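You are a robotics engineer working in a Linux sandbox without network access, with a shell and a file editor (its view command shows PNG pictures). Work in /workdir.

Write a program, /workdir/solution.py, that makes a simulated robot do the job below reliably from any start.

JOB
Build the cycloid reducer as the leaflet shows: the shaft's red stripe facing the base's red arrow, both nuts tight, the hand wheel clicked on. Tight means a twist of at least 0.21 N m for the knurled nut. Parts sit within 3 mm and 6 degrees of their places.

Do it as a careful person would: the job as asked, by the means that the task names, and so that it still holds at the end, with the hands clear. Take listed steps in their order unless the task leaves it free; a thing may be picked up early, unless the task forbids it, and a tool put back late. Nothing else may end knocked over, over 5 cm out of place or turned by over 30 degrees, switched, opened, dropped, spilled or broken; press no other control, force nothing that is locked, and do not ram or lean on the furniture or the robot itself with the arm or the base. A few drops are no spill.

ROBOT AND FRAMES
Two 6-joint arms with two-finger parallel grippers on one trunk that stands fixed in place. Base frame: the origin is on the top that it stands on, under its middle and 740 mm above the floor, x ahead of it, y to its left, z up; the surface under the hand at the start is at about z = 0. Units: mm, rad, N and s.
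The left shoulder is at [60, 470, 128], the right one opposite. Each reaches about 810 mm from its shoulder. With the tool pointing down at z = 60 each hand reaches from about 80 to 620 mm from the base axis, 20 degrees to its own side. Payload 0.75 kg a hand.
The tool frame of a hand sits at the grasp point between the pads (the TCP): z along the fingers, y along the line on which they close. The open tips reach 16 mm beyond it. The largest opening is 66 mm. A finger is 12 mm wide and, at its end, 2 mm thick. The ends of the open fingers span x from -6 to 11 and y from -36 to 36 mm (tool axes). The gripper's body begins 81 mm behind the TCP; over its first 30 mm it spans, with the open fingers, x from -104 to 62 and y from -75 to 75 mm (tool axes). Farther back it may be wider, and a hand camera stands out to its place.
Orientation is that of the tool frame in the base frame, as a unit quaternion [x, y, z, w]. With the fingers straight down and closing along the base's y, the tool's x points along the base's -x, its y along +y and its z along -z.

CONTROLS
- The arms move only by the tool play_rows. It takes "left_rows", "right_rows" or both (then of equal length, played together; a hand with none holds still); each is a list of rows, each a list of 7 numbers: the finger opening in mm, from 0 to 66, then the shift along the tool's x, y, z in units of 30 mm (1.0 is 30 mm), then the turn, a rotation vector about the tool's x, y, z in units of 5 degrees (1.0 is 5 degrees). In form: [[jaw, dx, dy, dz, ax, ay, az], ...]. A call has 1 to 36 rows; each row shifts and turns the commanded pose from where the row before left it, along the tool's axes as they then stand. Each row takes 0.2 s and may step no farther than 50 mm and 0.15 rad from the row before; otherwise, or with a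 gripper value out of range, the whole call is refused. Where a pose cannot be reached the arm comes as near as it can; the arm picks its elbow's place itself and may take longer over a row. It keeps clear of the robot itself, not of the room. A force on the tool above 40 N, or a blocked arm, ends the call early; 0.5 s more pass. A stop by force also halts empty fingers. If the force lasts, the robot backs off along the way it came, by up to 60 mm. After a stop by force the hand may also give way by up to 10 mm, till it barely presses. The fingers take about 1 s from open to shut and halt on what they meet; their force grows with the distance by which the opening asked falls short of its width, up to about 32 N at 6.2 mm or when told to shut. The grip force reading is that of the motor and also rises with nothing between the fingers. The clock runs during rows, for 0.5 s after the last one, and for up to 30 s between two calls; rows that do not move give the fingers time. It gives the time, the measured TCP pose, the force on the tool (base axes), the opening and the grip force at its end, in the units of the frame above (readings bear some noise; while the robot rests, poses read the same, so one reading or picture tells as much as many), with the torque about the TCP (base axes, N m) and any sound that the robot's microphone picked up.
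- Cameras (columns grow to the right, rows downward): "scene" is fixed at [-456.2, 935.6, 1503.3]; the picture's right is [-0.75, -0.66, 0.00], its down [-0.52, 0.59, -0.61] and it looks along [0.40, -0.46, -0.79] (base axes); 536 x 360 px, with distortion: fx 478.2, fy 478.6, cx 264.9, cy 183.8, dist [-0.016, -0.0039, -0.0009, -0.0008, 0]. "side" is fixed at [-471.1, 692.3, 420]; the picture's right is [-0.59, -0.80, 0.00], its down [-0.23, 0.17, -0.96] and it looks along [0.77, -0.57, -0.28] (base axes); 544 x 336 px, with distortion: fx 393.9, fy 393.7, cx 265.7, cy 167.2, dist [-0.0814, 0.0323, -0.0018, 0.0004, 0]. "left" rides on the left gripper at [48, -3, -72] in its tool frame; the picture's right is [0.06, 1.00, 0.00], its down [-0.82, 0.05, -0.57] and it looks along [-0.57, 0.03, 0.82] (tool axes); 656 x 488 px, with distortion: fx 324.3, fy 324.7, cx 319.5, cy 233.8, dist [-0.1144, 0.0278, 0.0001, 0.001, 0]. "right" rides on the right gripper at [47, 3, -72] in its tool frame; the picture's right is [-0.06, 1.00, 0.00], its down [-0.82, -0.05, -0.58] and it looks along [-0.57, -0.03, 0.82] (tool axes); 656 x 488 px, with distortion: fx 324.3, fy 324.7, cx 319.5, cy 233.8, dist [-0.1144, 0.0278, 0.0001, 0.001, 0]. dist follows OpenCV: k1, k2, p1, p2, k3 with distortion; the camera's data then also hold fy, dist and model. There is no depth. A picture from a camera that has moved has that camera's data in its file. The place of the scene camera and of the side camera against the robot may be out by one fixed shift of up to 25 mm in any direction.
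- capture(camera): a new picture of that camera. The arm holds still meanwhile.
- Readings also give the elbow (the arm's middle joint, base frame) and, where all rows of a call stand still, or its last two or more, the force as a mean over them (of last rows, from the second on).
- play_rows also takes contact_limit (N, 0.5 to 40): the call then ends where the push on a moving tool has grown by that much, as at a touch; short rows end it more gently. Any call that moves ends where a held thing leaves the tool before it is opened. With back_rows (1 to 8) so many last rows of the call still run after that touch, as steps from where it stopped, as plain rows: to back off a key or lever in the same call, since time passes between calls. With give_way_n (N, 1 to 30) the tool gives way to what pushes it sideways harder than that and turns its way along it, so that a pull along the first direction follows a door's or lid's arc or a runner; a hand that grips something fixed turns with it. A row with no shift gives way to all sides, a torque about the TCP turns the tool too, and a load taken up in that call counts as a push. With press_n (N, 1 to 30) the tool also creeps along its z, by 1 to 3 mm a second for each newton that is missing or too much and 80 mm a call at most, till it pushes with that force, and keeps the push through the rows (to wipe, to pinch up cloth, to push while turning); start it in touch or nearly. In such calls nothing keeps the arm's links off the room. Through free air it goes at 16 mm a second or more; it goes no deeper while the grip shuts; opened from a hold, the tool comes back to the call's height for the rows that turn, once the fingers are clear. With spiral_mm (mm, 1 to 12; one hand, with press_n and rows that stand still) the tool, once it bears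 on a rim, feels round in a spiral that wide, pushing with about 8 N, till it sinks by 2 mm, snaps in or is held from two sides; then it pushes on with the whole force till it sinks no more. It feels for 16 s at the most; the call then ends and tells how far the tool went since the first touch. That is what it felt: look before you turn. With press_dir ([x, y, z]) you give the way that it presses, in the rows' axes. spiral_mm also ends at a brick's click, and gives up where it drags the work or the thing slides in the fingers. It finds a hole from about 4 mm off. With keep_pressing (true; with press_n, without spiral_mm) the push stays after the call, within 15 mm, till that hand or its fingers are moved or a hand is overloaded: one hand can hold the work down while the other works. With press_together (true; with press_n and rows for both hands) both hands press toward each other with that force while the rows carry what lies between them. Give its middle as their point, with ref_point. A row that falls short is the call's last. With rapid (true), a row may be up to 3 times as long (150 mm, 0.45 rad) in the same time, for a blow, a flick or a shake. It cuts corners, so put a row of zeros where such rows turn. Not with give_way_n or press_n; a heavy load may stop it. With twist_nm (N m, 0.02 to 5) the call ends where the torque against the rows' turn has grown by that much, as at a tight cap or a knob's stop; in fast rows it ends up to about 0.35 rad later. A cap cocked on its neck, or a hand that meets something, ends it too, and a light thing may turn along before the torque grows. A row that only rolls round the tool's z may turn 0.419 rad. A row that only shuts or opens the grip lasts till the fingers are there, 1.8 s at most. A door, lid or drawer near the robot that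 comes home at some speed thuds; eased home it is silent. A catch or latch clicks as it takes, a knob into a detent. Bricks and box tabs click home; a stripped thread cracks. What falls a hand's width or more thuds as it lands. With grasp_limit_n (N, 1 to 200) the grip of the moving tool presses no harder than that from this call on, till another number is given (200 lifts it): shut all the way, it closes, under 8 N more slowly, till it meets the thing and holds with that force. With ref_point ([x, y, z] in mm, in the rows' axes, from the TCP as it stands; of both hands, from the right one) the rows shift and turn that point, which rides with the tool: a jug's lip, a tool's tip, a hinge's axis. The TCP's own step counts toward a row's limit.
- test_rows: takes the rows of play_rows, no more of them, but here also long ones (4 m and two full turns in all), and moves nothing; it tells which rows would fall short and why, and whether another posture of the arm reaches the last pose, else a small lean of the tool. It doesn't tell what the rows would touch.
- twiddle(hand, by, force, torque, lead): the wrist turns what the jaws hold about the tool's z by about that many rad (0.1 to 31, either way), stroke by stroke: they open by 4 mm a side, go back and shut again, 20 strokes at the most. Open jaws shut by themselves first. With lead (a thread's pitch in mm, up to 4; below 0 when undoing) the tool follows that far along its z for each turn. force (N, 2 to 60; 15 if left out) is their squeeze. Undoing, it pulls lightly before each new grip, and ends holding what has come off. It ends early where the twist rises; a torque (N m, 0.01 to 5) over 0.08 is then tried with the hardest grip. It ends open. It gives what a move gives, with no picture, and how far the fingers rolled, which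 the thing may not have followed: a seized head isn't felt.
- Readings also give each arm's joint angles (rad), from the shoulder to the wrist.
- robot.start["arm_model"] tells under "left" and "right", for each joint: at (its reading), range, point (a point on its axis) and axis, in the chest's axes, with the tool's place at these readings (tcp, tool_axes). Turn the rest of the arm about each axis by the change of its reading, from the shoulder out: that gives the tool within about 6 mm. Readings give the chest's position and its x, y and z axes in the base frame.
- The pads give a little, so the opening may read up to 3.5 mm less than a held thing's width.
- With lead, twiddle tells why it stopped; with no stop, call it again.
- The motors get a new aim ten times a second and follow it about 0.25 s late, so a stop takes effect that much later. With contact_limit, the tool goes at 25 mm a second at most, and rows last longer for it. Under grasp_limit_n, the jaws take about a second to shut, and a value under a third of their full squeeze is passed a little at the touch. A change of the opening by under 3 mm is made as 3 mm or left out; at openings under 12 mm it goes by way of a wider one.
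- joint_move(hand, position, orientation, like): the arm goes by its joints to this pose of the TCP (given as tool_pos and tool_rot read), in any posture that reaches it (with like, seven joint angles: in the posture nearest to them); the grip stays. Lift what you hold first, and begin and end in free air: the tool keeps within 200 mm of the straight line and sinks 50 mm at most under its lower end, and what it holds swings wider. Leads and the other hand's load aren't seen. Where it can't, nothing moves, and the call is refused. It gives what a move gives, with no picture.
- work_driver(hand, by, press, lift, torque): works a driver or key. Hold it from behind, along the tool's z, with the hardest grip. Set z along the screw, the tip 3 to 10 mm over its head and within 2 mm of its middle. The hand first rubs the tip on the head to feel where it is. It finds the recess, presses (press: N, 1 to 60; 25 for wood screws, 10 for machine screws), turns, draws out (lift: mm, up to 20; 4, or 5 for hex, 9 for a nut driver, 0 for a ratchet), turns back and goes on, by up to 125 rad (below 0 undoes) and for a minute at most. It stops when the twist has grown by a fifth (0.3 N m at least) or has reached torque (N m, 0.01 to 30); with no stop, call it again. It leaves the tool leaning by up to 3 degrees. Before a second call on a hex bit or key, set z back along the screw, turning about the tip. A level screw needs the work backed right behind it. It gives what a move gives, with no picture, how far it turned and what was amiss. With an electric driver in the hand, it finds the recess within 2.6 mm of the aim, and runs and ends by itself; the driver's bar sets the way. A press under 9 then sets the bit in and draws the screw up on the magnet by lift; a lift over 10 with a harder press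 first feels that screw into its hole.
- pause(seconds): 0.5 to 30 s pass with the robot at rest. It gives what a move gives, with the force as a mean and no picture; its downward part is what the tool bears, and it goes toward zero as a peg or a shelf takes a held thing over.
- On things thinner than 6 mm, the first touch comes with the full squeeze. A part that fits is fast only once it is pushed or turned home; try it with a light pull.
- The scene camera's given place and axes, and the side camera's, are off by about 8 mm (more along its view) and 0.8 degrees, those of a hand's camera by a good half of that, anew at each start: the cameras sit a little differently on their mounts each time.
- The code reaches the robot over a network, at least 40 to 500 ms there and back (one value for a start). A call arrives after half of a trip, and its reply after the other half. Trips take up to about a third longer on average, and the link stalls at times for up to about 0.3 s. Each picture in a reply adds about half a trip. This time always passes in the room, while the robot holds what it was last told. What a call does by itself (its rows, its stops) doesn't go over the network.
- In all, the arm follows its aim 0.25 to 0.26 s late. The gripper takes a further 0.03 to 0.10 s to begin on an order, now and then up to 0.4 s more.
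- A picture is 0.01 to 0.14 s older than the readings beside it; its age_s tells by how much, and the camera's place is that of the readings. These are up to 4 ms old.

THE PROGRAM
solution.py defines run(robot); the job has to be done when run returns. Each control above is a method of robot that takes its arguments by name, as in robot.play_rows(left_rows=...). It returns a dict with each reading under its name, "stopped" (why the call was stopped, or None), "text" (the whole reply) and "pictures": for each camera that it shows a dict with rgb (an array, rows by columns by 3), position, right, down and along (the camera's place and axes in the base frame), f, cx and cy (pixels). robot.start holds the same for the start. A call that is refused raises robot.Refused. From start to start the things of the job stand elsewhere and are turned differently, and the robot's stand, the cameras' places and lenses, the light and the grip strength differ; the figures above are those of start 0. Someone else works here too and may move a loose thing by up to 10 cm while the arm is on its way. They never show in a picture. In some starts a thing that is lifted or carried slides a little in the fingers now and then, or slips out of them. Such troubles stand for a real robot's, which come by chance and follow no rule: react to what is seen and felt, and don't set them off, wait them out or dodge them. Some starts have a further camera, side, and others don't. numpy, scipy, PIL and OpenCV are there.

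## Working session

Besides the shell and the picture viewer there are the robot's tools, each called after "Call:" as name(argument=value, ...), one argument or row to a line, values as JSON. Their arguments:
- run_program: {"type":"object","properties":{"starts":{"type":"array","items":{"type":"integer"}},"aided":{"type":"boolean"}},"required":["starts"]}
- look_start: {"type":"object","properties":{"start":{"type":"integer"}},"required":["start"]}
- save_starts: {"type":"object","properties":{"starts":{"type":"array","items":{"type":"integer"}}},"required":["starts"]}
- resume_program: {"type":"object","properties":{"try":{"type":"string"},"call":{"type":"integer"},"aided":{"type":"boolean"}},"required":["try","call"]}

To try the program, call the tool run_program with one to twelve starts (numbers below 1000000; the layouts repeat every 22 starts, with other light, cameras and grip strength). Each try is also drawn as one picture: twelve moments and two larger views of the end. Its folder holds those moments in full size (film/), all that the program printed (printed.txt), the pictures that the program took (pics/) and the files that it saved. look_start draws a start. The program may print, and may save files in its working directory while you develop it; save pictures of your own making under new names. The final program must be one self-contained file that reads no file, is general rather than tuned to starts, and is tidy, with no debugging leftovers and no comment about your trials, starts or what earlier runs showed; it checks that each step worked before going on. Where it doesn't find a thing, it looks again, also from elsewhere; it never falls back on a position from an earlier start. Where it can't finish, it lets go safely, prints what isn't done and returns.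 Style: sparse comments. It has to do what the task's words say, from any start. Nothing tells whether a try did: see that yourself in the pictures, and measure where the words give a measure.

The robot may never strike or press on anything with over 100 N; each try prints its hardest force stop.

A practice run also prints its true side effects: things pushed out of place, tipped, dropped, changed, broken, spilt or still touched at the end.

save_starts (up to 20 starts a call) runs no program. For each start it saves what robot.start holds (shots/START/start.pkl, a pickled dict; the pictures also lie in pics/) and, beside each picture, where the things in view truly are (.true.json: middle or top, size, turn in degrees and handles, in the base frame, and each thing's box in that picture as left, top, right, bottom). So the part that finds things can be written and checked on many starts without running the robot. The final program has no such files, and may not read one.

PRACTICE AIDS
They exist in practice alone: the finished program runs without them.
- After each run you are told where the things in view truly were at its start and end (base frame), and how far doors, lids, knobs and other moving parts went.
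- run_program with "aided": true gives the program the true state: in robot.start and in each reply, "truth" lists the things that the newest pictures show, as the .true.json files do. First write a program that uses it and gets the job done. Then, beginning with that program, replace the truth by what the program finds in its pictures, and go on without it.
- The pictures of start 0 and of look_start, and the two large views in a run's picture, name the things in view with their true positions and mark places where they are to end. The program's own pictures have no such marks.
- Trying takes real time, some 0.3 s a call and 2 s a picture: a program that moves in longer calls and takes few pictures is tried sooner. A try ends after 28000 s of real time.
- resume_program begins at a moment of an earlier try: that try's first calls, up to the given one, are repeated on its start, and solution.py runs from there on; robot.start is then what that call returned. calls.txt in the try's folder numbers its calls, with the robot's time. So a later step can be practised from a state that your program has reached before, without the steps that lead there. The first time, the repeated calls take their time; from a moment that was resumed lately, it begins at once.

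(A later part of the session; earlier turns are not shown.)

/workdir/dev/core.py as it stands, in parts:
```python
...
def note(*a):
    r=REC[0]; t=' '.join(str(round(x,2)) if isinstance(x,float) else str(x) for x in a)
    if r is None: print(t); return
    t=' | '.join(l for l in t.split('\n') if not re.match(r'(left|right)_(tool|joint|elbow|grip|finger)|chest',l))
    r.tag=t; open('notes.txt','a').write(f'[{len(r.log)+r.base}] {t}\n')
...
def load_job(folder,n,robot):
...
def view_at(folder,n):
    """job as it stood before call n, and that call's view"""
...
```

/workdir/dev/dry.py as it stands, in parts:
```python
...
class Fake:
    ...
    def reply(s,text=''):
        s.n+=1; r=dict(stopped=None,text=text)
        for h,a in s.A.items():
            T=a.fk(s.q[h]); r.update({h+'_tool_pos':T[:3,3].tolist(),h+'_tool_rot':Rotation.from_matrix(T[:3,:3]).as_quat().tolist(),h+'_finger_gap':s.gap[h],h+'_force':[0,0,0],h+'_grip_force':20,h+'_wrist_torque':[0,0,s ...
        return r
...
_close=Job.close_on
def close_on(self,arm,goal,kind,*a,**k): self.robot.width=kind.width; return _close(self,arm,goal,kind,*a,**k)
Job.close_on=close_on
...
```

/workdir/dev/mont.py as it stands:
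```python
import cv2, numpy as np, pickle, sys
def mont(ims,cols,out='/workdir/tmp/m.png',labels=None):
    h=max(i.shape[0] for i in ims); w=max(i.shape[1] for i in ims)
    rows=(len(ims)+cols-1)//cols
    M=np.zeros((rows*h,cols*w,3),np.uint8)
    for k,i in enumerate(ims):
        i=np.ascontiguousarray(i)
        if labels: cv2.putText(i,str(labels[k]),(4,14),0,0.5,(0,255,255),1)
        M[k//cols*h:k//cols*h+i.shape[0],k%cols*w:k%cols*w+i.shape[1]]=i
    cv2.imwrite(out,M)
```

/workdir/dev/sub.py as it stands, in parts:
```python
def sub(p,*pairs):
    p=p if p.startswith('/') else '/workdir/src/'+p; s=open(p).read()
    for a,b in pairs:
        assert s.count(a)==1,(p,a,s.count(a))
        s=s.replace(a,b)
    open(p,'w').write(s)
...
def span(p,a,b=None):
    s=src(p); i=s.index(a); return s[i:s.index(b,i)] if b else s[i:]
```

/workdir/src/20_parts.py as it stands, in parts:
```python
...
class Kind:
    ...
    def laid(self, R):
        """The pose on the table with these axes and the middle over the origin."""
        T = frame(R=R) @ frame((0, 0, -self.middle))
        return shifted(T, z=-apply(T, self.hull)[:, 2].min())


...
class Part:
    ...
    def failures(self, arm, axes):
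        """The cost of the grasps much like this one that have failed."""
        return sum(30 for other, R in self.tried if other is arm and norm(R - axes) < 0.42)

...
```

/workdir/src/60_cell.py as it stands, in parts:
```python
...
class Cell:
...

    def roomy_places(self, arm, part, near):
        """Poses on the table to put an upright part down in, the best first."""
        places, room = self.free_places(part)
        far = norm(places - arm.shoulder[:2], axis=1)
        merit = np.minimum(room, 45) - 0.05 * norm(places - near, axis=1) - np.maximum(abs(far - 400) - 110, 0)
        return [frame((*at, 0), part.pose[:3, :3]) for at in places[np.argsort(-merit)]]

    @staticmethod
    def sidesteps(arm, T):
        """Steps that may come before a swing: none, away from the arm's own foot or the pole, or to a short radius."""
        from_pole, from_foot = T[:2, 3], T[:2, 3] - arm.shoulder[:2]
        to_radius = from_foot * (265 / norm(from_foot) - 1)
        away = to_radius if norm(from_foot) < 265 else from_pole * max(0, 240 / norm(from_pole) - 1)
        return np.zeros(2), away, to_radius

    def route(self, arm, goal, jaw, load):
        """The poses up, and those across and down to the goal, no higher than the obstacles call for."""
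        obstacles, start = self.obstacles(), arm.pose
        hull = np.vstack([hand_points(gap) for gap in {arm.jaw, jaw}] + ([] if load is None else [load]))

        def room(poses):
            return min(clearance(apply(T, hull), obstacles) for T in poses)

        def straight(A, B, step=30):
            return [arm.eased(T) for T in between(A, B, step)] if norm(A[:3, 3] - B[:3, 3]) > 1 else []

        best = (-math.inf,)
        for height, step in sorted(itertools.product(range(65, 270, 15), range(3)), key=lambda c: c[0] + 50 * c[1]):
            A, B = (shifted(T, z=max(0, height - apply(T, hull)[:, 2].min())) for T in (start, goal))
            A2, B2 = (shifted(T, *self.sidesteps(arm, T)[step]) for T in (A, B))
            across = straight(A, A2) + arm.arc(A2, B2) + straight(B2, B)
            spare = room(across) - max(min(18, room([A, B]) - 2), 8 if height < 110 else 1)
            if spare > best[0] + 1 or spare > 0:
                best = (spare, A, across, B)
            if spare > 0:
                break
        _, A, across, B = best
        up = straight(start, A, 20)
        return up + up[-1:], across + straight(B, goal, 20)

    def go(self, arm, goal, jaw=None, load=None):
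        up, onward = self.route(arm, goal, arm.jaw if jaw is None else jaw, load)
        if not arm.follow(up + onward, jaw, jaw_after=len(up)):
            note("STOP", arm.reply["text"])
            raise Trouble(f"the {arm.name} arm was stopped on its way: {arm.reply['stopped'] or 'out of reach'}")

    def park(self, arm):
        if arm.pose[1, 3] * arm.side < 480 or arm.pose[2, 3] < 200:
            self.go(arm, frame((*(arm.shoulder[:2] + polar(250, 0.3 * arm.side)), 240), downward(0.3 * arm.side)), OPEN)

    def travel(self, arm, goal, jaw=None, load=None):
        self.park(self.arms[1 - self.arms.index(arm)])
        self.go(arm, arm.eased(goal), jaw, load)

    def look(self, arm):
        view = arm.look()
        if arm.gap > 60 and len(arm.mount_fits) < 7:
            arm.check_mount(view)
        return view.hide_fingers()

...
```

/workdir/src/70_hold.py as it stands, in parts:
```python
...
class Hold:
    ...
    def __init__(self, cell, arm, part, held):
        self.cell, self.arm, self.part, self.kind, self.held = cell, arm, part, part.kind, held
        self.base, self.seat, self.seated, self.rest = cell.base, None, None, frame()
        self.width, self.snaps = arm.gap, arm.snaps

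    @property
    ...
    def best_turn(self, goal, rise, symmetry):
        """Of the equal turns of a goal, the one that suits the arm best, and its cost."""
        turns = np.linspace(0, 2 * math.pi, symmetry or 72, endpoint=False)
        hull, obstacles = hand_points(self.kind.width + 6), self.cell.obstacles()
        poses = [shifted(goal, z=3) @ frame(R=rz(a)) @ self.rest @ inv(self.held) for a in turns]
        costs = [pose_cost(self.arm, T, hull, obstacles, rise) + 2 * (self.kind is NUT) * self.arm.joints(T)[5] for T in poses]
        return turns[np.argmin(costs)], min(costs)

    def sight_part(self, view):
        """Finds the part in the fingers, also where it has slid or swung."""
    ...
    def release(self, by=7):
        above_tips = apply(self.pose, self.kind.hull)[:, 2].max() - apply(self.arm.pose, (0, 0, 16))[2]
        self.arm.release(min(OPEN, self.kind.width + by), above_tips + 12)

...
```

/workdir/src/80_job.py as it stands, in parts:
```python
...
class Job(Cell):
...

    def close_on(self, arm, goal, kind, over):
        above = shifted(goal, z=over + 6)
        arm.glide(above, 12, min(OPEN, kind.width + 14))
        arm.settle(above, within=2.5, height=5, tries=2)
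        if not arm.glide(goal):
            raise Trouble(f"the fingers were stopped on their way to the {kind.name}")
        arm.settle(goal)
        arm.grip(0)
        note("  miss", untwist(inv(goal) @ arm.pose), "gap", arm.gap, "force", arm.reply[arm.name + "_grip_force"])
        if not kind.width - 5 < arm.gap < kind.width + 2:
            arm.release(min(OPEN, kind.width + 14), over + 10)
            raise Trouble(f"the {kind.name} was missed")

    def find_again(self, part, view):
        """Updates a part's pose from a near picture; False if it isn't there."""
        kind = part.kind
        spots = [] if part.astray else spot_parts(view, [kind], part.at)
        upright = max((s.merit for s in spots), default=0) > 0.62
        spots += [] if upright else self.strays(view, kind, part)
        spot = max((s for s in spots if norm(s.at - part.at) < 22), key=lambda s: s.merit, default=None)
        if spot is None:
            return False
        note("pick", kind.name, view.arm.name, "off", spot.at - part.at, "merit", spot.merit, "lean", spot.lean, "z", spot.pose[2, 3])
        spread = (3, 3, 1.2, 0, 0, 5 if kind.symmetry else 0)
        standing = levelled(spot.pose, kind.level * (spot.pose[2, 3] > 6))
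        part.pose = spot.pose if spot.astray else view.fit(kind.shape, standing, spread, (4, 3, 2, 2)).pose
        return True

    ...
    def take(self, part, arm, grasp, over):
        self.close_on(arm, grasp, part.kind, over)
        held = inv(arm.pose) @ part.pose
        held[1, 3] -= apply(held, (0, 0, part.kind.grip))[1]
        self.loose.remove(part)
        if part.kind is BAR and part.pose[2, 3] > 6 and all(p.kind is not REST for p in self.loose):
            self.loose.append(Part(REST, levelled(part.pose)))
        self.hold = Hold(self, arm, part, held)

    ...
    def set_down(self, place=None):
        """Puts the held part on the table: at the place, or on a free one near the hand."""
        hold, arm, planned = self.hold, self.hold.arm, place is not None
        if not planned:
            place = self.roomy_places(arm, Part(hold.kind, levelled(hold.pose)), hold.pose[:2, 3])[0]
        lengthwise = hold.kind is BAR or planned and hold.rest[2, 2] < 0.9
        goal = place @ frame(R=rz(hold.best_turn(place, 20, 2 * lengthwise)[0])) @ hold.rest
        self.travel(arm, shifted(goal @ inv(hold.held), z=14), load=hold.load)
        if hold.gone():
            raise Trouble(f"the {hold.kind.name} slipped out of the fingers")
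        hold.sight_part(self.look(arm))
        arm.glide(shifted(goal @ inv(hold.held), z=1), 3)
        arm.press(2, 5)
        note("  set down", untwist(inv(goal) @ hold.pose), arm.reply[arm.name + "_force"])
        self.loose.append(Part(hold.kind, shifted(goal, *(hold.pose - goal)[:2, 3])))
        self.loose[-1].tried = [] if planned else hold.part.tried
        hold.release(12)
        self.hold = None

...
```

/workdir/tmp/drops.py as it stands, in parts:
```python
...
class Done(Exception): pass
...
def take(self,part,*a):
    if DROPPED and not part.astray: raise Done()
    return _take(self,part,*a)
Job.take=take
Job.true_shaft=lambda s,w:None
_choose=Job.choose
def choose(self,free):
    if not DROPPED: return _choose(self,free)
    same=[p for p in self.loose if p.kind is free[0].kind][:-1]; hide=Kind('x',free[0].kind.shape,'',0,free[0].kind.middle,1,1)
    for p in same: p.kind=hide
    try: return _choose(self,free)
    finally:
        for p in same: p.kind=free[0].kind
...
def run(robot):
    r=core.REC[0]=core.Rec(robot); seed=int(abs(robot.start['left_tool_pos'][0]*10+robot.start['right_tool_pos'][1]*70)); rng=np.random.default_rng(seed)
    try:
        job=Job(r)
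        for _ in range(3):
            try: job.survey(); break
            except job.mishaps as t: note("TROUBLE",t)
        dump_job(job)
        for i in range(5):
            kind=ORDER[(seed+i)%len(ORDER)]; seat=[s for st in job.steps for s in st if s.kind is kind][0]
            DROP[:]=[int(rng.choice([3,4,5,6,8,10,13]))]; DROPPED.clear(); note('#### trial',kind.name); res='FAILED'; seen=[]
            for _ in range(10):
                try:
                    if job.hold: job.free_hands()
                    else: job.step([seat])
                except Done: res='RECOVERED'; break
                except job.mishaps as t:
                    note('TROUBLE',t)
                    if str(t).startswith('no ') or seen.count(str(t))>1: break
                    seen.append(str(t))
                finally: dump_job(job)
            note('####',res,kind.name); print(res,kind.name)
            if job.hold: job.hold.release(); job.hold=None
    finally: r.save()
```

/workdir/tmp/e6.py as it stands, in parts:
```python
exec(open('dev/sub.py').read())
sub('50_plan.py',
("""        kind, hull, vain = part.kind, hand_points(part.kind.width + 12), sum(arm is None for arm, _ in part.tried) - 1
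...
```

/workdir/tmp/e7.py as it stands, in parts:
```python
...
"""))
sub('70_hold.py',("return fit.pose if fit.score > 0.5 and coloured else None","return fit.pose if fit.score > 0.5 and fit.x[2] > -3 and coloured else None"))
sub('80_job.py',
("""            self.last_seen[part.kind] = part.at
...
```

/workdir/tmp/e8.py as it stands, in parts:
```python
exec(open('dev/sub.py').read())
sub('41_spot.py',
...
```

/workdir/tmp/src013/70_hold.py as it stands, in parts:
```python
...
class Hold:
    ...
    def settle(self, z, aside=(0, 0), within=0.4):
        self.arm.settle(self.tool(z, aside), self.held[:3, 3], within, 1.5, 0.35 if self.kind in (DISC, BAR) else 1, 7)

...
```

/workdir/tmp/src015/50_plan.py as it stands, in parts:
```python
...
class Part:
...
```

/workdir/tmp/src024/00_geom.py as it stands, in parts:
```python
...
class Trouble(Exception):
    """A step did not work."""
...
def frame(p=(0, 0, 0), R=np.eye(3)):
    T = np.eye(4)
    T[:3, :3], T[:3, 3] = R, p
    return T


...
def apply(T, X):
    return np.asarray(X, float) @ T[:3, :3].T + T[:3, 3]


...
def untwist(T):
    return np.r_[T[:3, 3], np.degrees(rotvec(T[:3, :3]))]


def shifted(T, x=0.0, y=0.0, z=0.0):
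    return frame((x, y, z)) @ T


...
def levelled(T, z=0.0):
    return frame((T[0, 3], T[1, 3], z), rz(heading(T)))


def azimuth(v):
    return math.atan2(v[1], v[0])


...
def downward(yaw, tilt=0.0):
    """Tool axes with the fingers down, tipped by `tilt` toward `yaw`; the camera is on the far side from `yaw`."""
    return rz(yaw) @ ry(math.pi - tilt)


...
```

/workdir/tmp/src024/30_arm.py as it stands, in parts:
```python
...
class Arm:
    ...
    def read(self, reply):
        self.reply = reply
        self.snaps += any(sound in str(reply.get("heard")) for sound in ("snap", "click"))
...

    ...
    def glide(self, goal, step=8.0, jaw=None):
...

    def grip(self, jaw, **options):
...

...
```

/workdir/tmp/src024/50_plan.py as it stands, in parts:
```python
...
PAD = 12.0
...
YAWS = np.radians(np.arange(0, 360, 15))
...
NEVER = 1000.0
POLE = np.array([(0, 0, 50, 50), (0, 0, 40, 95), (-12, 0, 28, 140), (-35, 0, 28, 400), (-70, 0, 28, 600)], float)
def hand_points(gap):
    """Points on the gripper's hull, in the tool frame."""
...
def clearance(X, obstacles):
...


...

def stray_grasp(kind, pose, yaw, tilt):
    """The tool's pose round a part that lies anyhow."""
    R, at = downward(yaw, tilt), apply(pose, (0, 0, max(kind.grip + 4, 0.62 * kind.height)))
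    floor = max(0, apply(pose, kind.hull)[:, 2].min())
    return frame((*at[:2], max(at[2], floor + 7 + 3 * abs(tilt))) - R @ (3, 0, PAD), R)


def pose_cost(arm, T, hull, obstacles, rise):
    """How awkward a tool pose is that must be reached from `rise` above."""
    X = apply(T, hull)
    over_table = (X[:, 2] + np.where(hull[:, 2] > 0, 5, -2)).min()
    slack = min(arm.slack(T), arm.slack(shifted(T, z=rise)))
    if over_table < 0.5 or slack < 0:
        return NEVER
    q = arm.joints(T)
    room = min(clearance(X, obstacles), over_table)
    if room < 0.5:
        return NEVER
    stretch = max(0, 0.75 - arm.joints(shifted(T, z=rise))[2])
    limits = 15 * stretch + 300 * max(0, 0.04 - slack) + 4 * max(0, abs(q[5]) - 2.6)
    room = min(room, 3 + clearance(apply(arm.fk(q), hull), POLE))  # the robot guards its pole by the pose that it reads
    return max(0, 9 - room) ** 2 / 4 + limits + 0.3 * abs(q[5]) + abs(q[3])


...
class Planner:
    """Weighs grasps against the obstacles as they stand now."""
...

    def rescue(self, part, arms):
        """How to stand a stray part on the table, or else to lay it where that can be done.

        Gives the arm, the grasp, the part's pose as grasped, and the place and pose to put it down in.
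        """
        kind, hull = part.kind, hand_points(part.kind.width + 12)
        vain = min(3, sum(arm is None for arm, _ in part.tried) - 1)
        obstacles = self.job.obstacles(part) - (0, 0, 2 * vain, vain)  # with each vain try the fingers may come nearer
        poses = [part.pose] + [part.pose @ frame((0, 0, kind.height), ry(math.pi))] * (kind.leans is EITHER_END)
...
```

```bash
cd /workdir; cat > tmp/e9.py <<'EOF'
exec(open('dev/sub.py').read())
sub('50_plan.py',
(span('50_plan.py','def stray_grasp','def pose_cost'),'''def gripped(kind, pose, axes):
    """Where along its axis, and over what width, fingers with these axes close on a part: round it or on its ends."""
    return (kind.height / 2, kind.height) if abs(axes[:3, 1] @ pose[:3, 2]) > 0.7 else (kind.grip, kind.width)


def stray_grasp(kind, pose, yaw, tilt):
    """The tool's pose round a part that lies anyhow."""
    R = downward(yaw, tilt)
    along, width = gripped(kind, pose, R)
    at = apply(pose, (0, 0, max(along + 4, 0.62 * kind.height) if width == kind.width else along))
    floor = max(0, apply(pose, kind.hull)[:, 2].min())
    return frame((*at[:2], max(at[2], floor + 7 + 3 * abs(tilt))) - R @ (3, 0, PAD), R)


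'''),
("""    room = min(room, 3 + clearance(apply(arm.fk(q), hull), POLE))  # the robot guards its pole by the pose that it reads
""","""    read = arm.fk(q)  # the robot guards its pole by the pose that it reads
    room = min(room, clearance(apply(read, hull), POLE) + 3, clearance(apply(read, [(0, 0, -arm.links[2])]), POLE) - 35)
"""),
(span('50_plan.py','    def rescue(self, part, arms):'),'''    @staticmethod
    def stray_grasps(part):
        """The ways to take a fallen part: its pose as taken, the tool's, the poses to put it down in and their costs."""
        kind, tilts = part.kind, np.radians(sorted(range(-55, 56, 5), key=abs))
        poses = [part.pose] + [part.pose @ frame((0, 0, kind.height), ry(math.pi))] * (kind.leans is EITHER_END)
        along = azimuth(part.pose[:2, 0 if kind is BAR else 2]) + np.array([0, math.pi])
        yaws = YAWS[::2] if kind is not BAR and abs(part.pose[2, 2]) > 0.96 else along
        sides = np.radians((100, -100) if kind is SHAFT else (90, -90) if kind.leans else ())
        for pose, yaw in itertools.product(poses, yaws):
            axes = rz(-yaw) @ pose[:3, :3]
            rests = [(frame(), 0)] + [(kind.laid(ry(lean - math.atan2(axes[0, 2], axes[2, 2])) @ axes),
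                                      100 + 50 * (part.lean < 120)) for lean in sides]
            yield from ((pose, stray_grasp(kind, pose, yaw, tilt), rests) for tilt in tilts)
        if abs(part.lean - 90) < 20 and kind.height < 50:
            axes = rz(-along[0]) @ part.pose[:3, :3]
            rests = [(kind.laid(ry(math.radians(90 - part.lean)) @ axes), max(20, 130 - 50 * len(part.tried)))]
            for yaw, tilt in itertools.product(along + math.pi / 2, tilts[:13:2]):
                yield part.pose, stray_grasp(kind, part.pose, yaw, tilt), rests

    def rescue(self, part, arms):
        """How to stand a stray part on the table, or else to lay it across the arm's reach, where that can be done.

        Gives the arm, the grasp, the part's pose as grasped, and the place and pose to put it down in.
        """
        kind, best, vain = part.kind, (NEVER, None), min(3, sum(arm is None for arm, _ in part.tried) - 1)
        obstacles = self.job.obstacles(part) - (0, 0, 1.5 * vain, vain)  # with each vain try the fingers may come nearer
        hulls = {width: hand_points(width + 12) for width in (kind.width, kind.height)}
        for arm in arms:
            places = self.job.roomy_places(arm, Part(kind, levelled(part.pose)), part.at)[:12:4]
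            for pose, grasp, rests in self.stray_grasps(part):
                hull = hulls[gripped(kind, pose, grasp)[1]]
                cost = pose_cost(arm, grasp, hull, obstacles, 35) + part.failures(arm, grasp[:3, :3])
                for (rest, extra), place in itertools.product(rests, places):
                    if cost + extra < best[0] - 3:
                        if extra:
                            place = frame(place[:3, 3], rz(azimuth(place[:3, 3] - arm.shoulder) + math.pi / 2))
                        turns, tool = (0, math.pi) if kind is BAR or extra else YAWS, rest @ inv(pose) @ grasp
                        put = min(pose_cost(arm, place @ frame(R=rz(a)) @ tool, hull, obstacles, 20) for a in turns)
                        best = min(best, (cost + extra + put, (arm, grasp, pose, place, rest)), key=lambda b: b[0])
        note("rescue", round(best[0], 1), part.lean, part.at, best[1] and gripped(kind, best[1][2], best[1][1]), best[1] and best[1][4][2, 2])
        if best[1] is None:
            raise Trouble(f"the {kind.name} can't be taken where it lies")
        return best[1]
'''))
sub('70_hold.py',
("""        self.width, self.snaps = arm.gap, arm.snaps
""","""        self.width, self.snaps, self.set_downs = arm.gap, arm.snaps, 0
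        self.span = gripped(part.kind, held, np.eye(3))[1]
"""),
("hand_points(self.kind.width + 6), self.cell.obstacles()","hand_points(self.span + 6), self.cell.obstacles()"),
("self.arm.release(min(OPEN, self.kind.width + by), above_tips + 12)","self.arm.release(min(OPEN, self.span + by), above_tips + 12)"))
sub('80_job.py',
(span('80_job.py','    def close_on','    def find_again'),'''    def close_on(self, arm, goal, kind, over, width=None):
        width, above = width or kind.width, shifted(goal, z=over + 6)
        arm.glide(above, 12, min(OPEN, width + 14))
        arm.settle(above, within=2.5, height=5, tries=2)
        if not arm.glide(goal):
            raise Trouble(f"the fingers were stopped on their way to the {kind.name}")
        arm.settle(goal)
        arm.grip(0)
        note("  miss", untwist(inv(goal) @ arm.pose), "gap", arm.gap, "force", arm.reply[arm.name + "_grip_force"])
        if not width - 5 < arm.gap < width + 2:
            arm.release(min(OPEN, width + 14), over + 10)
            raise Trouble(f"the {kind.name} was missed")

'''),
("""        self.close_on(arm, grasp, part.kind, over)
        held = inv(arm.pose) @ part.pose
        held[1, 3] -= apply(held, (0, 0, part.kind.grip))[1]
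""","""        along, width = gripped(part.kind, part.pose, grasp)
        self.close_on(arm, grasp, part.kind, over, width)
        held = inv(arm.pose) @ part.pose
        held[1, 3] -= apply(held, (0, 0, along))[1]
"""),
(span('80_job.py','        if not planned:\n','        self.travel(arm, shifted(goal @ inv(hold.held), z=14)'),
'''        symmetry = 2 * (hold.kind is BAR or planned and hold.rest[2, 2] < 0.9)
        if not planned:
            places = self.roomy_places(arm, Part(hold.kind, levelled(hold.pose)), hold.pose[:2, 3])[9 * hold.set_downs::4][:3]
            place = min(places, key=lambda p: max(10, hold.best_turn(p, 20, symmetry)[1]))
        hold.set_downs += 1
        goal = place @ frame(R=rz(hold.best_turn(place, 20, symmetry)[0])) @ hold.rest
'''),
("""        hold.sight_part(self.look(arm))
        arm.glide(shifted(goal""","""        if hold.span == hold.kind.width:
            hold.sight_part(self.look(arm))
        arm.glide(shifted(goal"""))
EOF
python tmp/e9.py; python - <<'EOF'
exec(open('/workdir/dev/core.py').read())
print([(k.name,k.width,k.height) for k in KINDS])
for f,n in(('runs/024_start89',171),('runs/024_start89',175),('runs/024_start44',66),('runs/024_start89',144)):
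    j,v=view_at(f,n); j.leaflet=np.zeros((0,5)); p=[p for p in j.loose if p.astray][-1]; Job.find_again(j,p,v)
    for k in range(1,4):
        p.tried=[(None,None)]*k; t=time.time()
        try: r=Planner(j).rescue(p,j.arms); print('    ',r[0].name,r[3][:2,3],r[0].ik(r[1]),round(time.time()-t,1))
        except Trouble as e: print(e)
EOF
```

```text
[('bearing', 30, 18), ('shaft', 12, 88), ('roller', 14, 18), ('bush', 28, 24), ('disc', 39, 24), ('tube', 18, 48), ('bar', 36, 10), ('guide', 28, 22), ('nut', 28, 17), ('wheel', 38, 29), ('stand', 0, 22)]Traceback (most recent call last):
  File "<stdin>", line 4, in <module>
IndexError: list index out of range
```

```bash
cd /workdir; cat > tmp/a26.py <<'EOF'
exec(open('/workdir/dev/core.py').read())
for f,n,kind,at in(('runs/024_start89',171,ROLLER,(285,-183)),('runs/024_start89',175,ROLLER,(285,-183)),('runs/024_start44',66,ROLLER,(257,-77)),('runs/024_start89',144,WHEEL,(318,-35))):
    j,v=view_at(f,n); j.leaflet=np.zeros((0,5)); j.loose=[p for p in j.loose if not(p.astray and p.kind is kind)]; p=Part(kind,frame((*at,0))@kind.laid(ry(1.57))); j.loose.append(p); Job.find_again(j,p,v)
    for k in range(1,4):
        p.tried=[(None,None)]*k; t=time.time()
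        try: r=Planner(j).rescue(p,j.arms); print('    ',r[0].name,r[3][:2,3],r[0].ik(r[1]),round(time.time()-t,1))
        except Trouble as e: print(e)
EOF
python tmp/a26.py
```

```text
pick roller right off [ 0.45 -0.23] merit 0.73 lean 99.56 z 21.47
rescue 1000.0 99.56 [ 285.45 -183.23] None None
the roller can't be taken where it lies
rescue 165.8 99.56 [ 285.45 -183.23] (5, 14) 0.0
     right [ 200. -180.] [0.9  0.47 1.7  0.01 1.05 0.13] 0.4
rescue 29.5 99.56 [ 285.45 -183.23] (5, 14) 1.0
     right [ 200. -180.] [ 1.04  0.26  2.49 -2.72  0.59  2.95] 0.7
pick roller right off [1.39 2.94] merit 0.52 lean 87.24 z 18.4
rescue 168.3 87.24 [ 286.39 -180.06] (5, 14) 0.0
     right [ 200. -180.] [ 0.91  0.42  1.78 -0.    0.94  0.16] 0.2
rescue 28.1 87.24 [ 286.39 -180.06] (5, 14) 1.0
     right [ 200. -180.] [ 1.05  0.27  2.48 -2.69  0.59  2.94] 0.5
rescue 16.7 87.24 [ 286.39 -180.06] (5, 14) 1.0
     right [ 200. -180.] [0.86 0.9  1.15 0.08 1.79 0.1 ] 0.7
pick roller right off [0.43 0.38] merit 0.74 lean 90.25 z 6.82
rescue 88.7 90.25 [257.43 -76.62] (9.0, 18) 0.0
     left [120.  40.] [-1.18  1.07  0.7  -0.16  1.29  1.09] 0.3
rescue 35.8 90.25 [257.43 -76.62] (9.0, 18) 0.0
     left [120.  40.] [-1.18  1.07  0.7  -0.16  1.29  1.09] 0.2
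rescue 21.2 90.25 [257.43 -76.62] (9.0, 18) 0.0
     right [ 260. -140.] [ 1.11  0.65  1.46 -0.    1.04  0.2 ] 0.3
pick wheel right off [-0.73 -0.5 ] merit 0.55 lean 91.62 z 19.41
rescue 4.4 91.62 [317.27 -35.5 ] (15, 38) 1.0
     right [ 160. -120.] [0.8  0.9  1.11 0.62 1.31 1.18] 0.8
rescue 2.7 91.62 [317.27 -35.5 ] (15, 38) 1.0
     right [220. -20.] [0.77 0.93 1.1  0.7  1.35 1.12] 0.6
rescue 2.6 91.62 [317.27 -35.5 ] (15, 38) 1.0
     right [220. -20.] [0.77 0.93 1.1  0.7  1.35 1.12] 0.7
```

```bash
cd /workdir; python - <<'EOF'
s=open('tmp/drops.py').read()
s=s.replace("    if DROPPED and not part.astray: raise Done()\n","    if DROPPED and not part.astray and part.kind is KIND[0]: raise Done()\n    if part.astray: FORCE.clear()\n")
s=s.replace("Job.true_shaft=lambda s,w:None\n","""Job.true_shaft=lambda s,w:None
FORCE=[]; KIND=[None]
_sg=Planner.stray_grasps
def stray_grasps(part):
    G=list(_sg(part)); E=[g for g in G if gripped(part.kind,g[0],g[1])[1]!=part.kind.width]
    return E if FORCE and E and len(part.tried)==1 else G
Planner.stray_grasps=staticmethod(stray_grasps)
""")
s=s.replace("DROP[:]=[int(rng.choice([3,4,5,6,8,10,13]))];","DROP[:]=[int(rng.choice([4,5,5,6,8,10,13,15]))]; FORCE[:]=[1]*(rng.random()<0.5); KIND[0]=kind;")
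open('tmp/drops.py','w').write(s)
EOF
cp tmp/drops.py solution.py; python dev/build.py tmp/final.py; (FALL=0.5 python dev/dry.py 0 1 > tmp/d0.txt 2>&1 &) ; FALL=0.5 python dev/dry.py 2 3  > tmp/d1.txt 2>&1; sleep 25; cat tmp/d0.txt tmp/d1.txt | grep -v "A nut" | cut -c1-220
```

```text
unused local edges eye
1987 lines; longest 136 over 130: 5
Trying again: the nut was missed.
Trying again: the nut was missed.
Trying again: the nut was missed.
Trying again: the nut was missed.
Trying again: the nut was missed.
0 FAIL the nut was missed calls 416 pics 103 sim 851 cpu 61 relays 5 tilted 3 worst 10.606021504404193 ['TROUBLE the nut was missed', 'TROUBLE the nut was missed', 'TROUBLE the nut was missed', 'TROUBLE the nut was misse
2 ok calls 575 pics 132 sim 1208 cpu 58 relays 10 tilted 1 worst 13.767484172072878 []
Trying again: the roller can't be taken where it lies.
Trying again: the roller can't be taken where it lies.
Trying again: the roller can't be taken where it lies.
Trying again: the roller can't be taken where it lies.
Trying again: the roller can't be taken where it lies.
3 FAIL the roller can't be taken where it lies calls 71 pics 19 sim 156 cpu 4 relays 2 tilted 1 worst 13.555888199495447 ["TROUBLE the roller can't be taken where it lies", "TROUBLE the roller can't be taken where it lie
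```

```bash
cd /workdir; sed -i 's/def close_on(self,arm,goal,kind,\*a,\*\*k): self.robot.width=kind.width;/def close_on(self,arm,goal,kind,*a,**k): self.robot.width=a[1] if len(a)>1 else kind.width;/' dev/dry.py; cat tmp/d0.txt | tail -1 | cut -c1-200; FALL=0.5 python dev/dry.py 3 > /dev/null; grep "rescue" tmp/dry.txt | cut -c1-150;  (FALL=0.5 python dev/dry.py 0 4 5 6 > tmp/d0.txt 2>&1 &) ; FALL=0.5 python dev/dry.py 7 8 9 10 > tmp/d1.txt 2>&1; sleep 30; cat tmp/d0.txt tmp/d1.txt | grep -v "A nut\|Trying" | cut -c1-220
```

```text
0 FAIL the nut was missed calls 416 pics 103 sim 851 cpu 61 relays 5 tilted 3 worst 10.606021504404193 ['TROUBLE the nut was missed', 'TROUBLE the nut was missed', 'TROUBLE the nut was missed', 'TROUB
rescue 3.1 98.2 [177.62 159.76] (62, 12) 1.0
rescue 3.1 98.2 [177.62 159.76] (62, 12) 1.0
rescue 3.8 90.0 [ 237.17 -360.94] (5, 14) 1.0
rescue 3.8 90.0 [ 237.17 -360.94] (5, 14) 1.0
rescue 1000.0 90.0 [ 179.36 -448.48] None None
rescue 1000.0 90.0 [ 179.36 -448.48] None None
rescue 1000.0 90.0 [ 179.36 -448.48] None None
rescue 1000.0 90.0 [ 179.36 -448.48] None None
rescue 1000.0 90.0 [ 179.36 -448.48] None None
rescue 1000.0 90.0 [ 179.36 -448.48] None None
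0 ok calls 522 pics 123 sim 1072 cpu 62 relays 7 tilted 3 worst 10.606021504404193 []
     366 hit -3.3 [  42. -263.   40.]     settle [0. 0.] -0.0006216055486589767 [ 0.  0. -0.]
     367 hit -13.0 [  42. -260.   28.]     settle [0. 0.] 0.0002555029116706464 [ 0.  0. -0.]
     372 hit -13.0 [  97. -173.   32.]   set down [-1.  0.  0. -0. -0.  0.] [0, 0, 0]
     373 hit -6.5 [  98. -170.   48.]   set down [-1.  0.  0. -0. -0.  0.] [0, 0, 0]
4 ok calls 544 pics 129 sim 1079 cpu 47 relays 9 tilted 4 worst 14.227815496701993 []
5 ok calls 509 pics 123 sim 1037 cpu 52 relays 7 tilted 6 worst 13.02842213678396 []
6 ok calls 620 pics 142 sim 1245 cpu 47 relays 15 tilted 5 worst 18.045285108629276 []
     79 hit -6.8 [ 474. -166.   34.]     settle [-0.23  0.32] 0.00746478561445052 [0.   0.   0.04
     84 hit -6.4 [ 425. -234.   31.]   set down [-1.01  0.    0.   -0.   -0.    0.  ] [0, 0, 0]
     92 hit -6.5 [ 207. -243.   24.]     settle [ 0.12 -0.08] 0.0017100257117004247 [ 0.    0.   
     97 hit -6.4 [ 181. -173.   26.]   set down [-1.  0. -0.  0.  0.  0.] [0, 0, 0]
     279 hit -3.5 [ 451. -133.   43.]     settle [ 0.06 -0.07] 0.00930133882710038 [-0.02 -0.02  0
7 ok calls 629 pics 135 sim 1256 cpu 51 relays 11 tilted 5 worst 15.250688574950708 []
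     451 hit -3.4 [ 283. -125.   86.]   foot [ 0.75 -0.69 65.  ] [0, 0, 0]
     453 hit -3.4 [ 284. -123.   95.]   foot [ 1.51 -1.39 57.87] [0, 0, 0]
8 ok calls 652 pics 148 sim 1361 cpu 67 relays 17 tilted 2 worst 10.56720685546809 []
     8 hit -4.5 [329.  17.  44.]     settle [-0.29 -0.17] 0.009461932446612309 [-0.    0.   -
     9 hit -14.8 [331.  14.  43.]     settle [-0.29 -0.17] 0.007851437043671083 [-0.    0.   -
     14 hit -14.4 [471. 163.  43.]   set down [-1.01  0.    0.   -0.   -0.    0.  ] [0, 0, 0]
     15 hit -8.0 [473. 161.  63.]   set down [-1.01  0.    0.   -0.   -0.    0.  ] [0, 0, 0]
     95 hit -6.6 [ 338. -290.   26.]     settle [-0.14  0.22] 0.0033639474519961965 [-0.    0.   
9 ok calls 551 pics 127 sim 1130 cpu 60 relays 9 tilted 5 worst 21.196142742288043 []
     363 hit -3.5 [432. 239.  42.]     settle [-0.12 -0.19] 0.00706069236348128 [ 0.03 -0.02 -0
     364 hit -13.6 [435. 237.  37.]     settle [-0.12 -0.19] 0.006536870525755134 [ 0.02 -0.02 -
     369 hit -13.7 [469. 160.  42.]   set down [-1.01  0.   -0.09  0.01  0.02  0.  ] [0, 0, 0]
     370 hit -7.3 [471. 158.  65.]   set down [-1.01  0.   -0.09  0.01  0.02  0.  ] [0, 0, 0]
10 ok calls 560 pics 134 sim 1134 cpu 48 relays 11 tilted 6 worst 22.359911788474577 []
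     108 hit -5.7 [461. 103.  36.]     settle [ 0. -0.] 0.008356469822684787 [-0. -0. -0.]
     113 hit -5.5 [441. 217.  33.]   set down [-1.01 -0.01 -0.09 -0.03  0.03 -0.  ] [0, 0, 0]
```

```bash
cd /workdir; python - <<'EOF'
exec(open('dev/sub.py').read())
sub('50_plan.py',("itertools.product(along + math.pi / 2, tilts[:13:2])","itertools.product(along + math.pi / 2, tilts)"))
EOF
cat > tmp/a27.py <<'EOF'
exec(open('/workdir/dev/core.py').read())
note=lambda *a:None
j=load_job('runs/024_start89',32,None); j.loose=[]
for r in (118,125,135,150,170):
    row=[]
    for a in range(0,180,15):
        p=Part(ROLLER,frame((60+r,-470,0),rz(math.radians(a)))@ROLLER.laid(ry(1.57))); j.loose=[p]; p.tried=[(None,None)]*3
        try: x=Planner(j).rescue(p,j.arms[1:]); row.append('e' if gripped(ROLLER,x[2],x[1])[1]==18 else 's')
        except Trouble: row.append('.')
    print(r,''.join(row))
EOF
python tmp/a27.py
```

```text
Traceback (most recent call last):
  File "/workdir/tmp/a27.py", line 3, in <module>
    j=load_job('runs/024_start89',32,None); j.loose=[]
  File "<string>", line 63, in load_job
FileNotFoundError: [Errno 2] No such file or directory: 'runs/024_start89/job32.pkl'
```

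```bash
cd /workdir; ls runs/024_start44/job*.pkl | head -20 | tr '\n' ' '; sed -i "s/024_start89',32/024_start57',32/" tmp/a27.py; python tmp/a27.py
```

```text
runs/024_start44/job107.pkl runs/024_start44/job111.pkl runs/024_start44/job32.pkl runs/024_start44/job42.pkl runs/024_start44/job49.pkl runs/024_start44/job58.pkl runs/024_start44/job60.pkl runs/024_start44/job66.pkl runs/024_start44/job68.pkl runs/024_start44/job70.pkl runs/024_start44/job79.pkl runs/024_start44/job83.pkl runs/024_start44/job87.pkl runs/024_start44/job94.pkl runs/024_start44/job98.pkl 118 ssssseeessss
125 ssssseeessss
135 ssssssesssss
150 ssssssesssss
170 ssssssssssss
```

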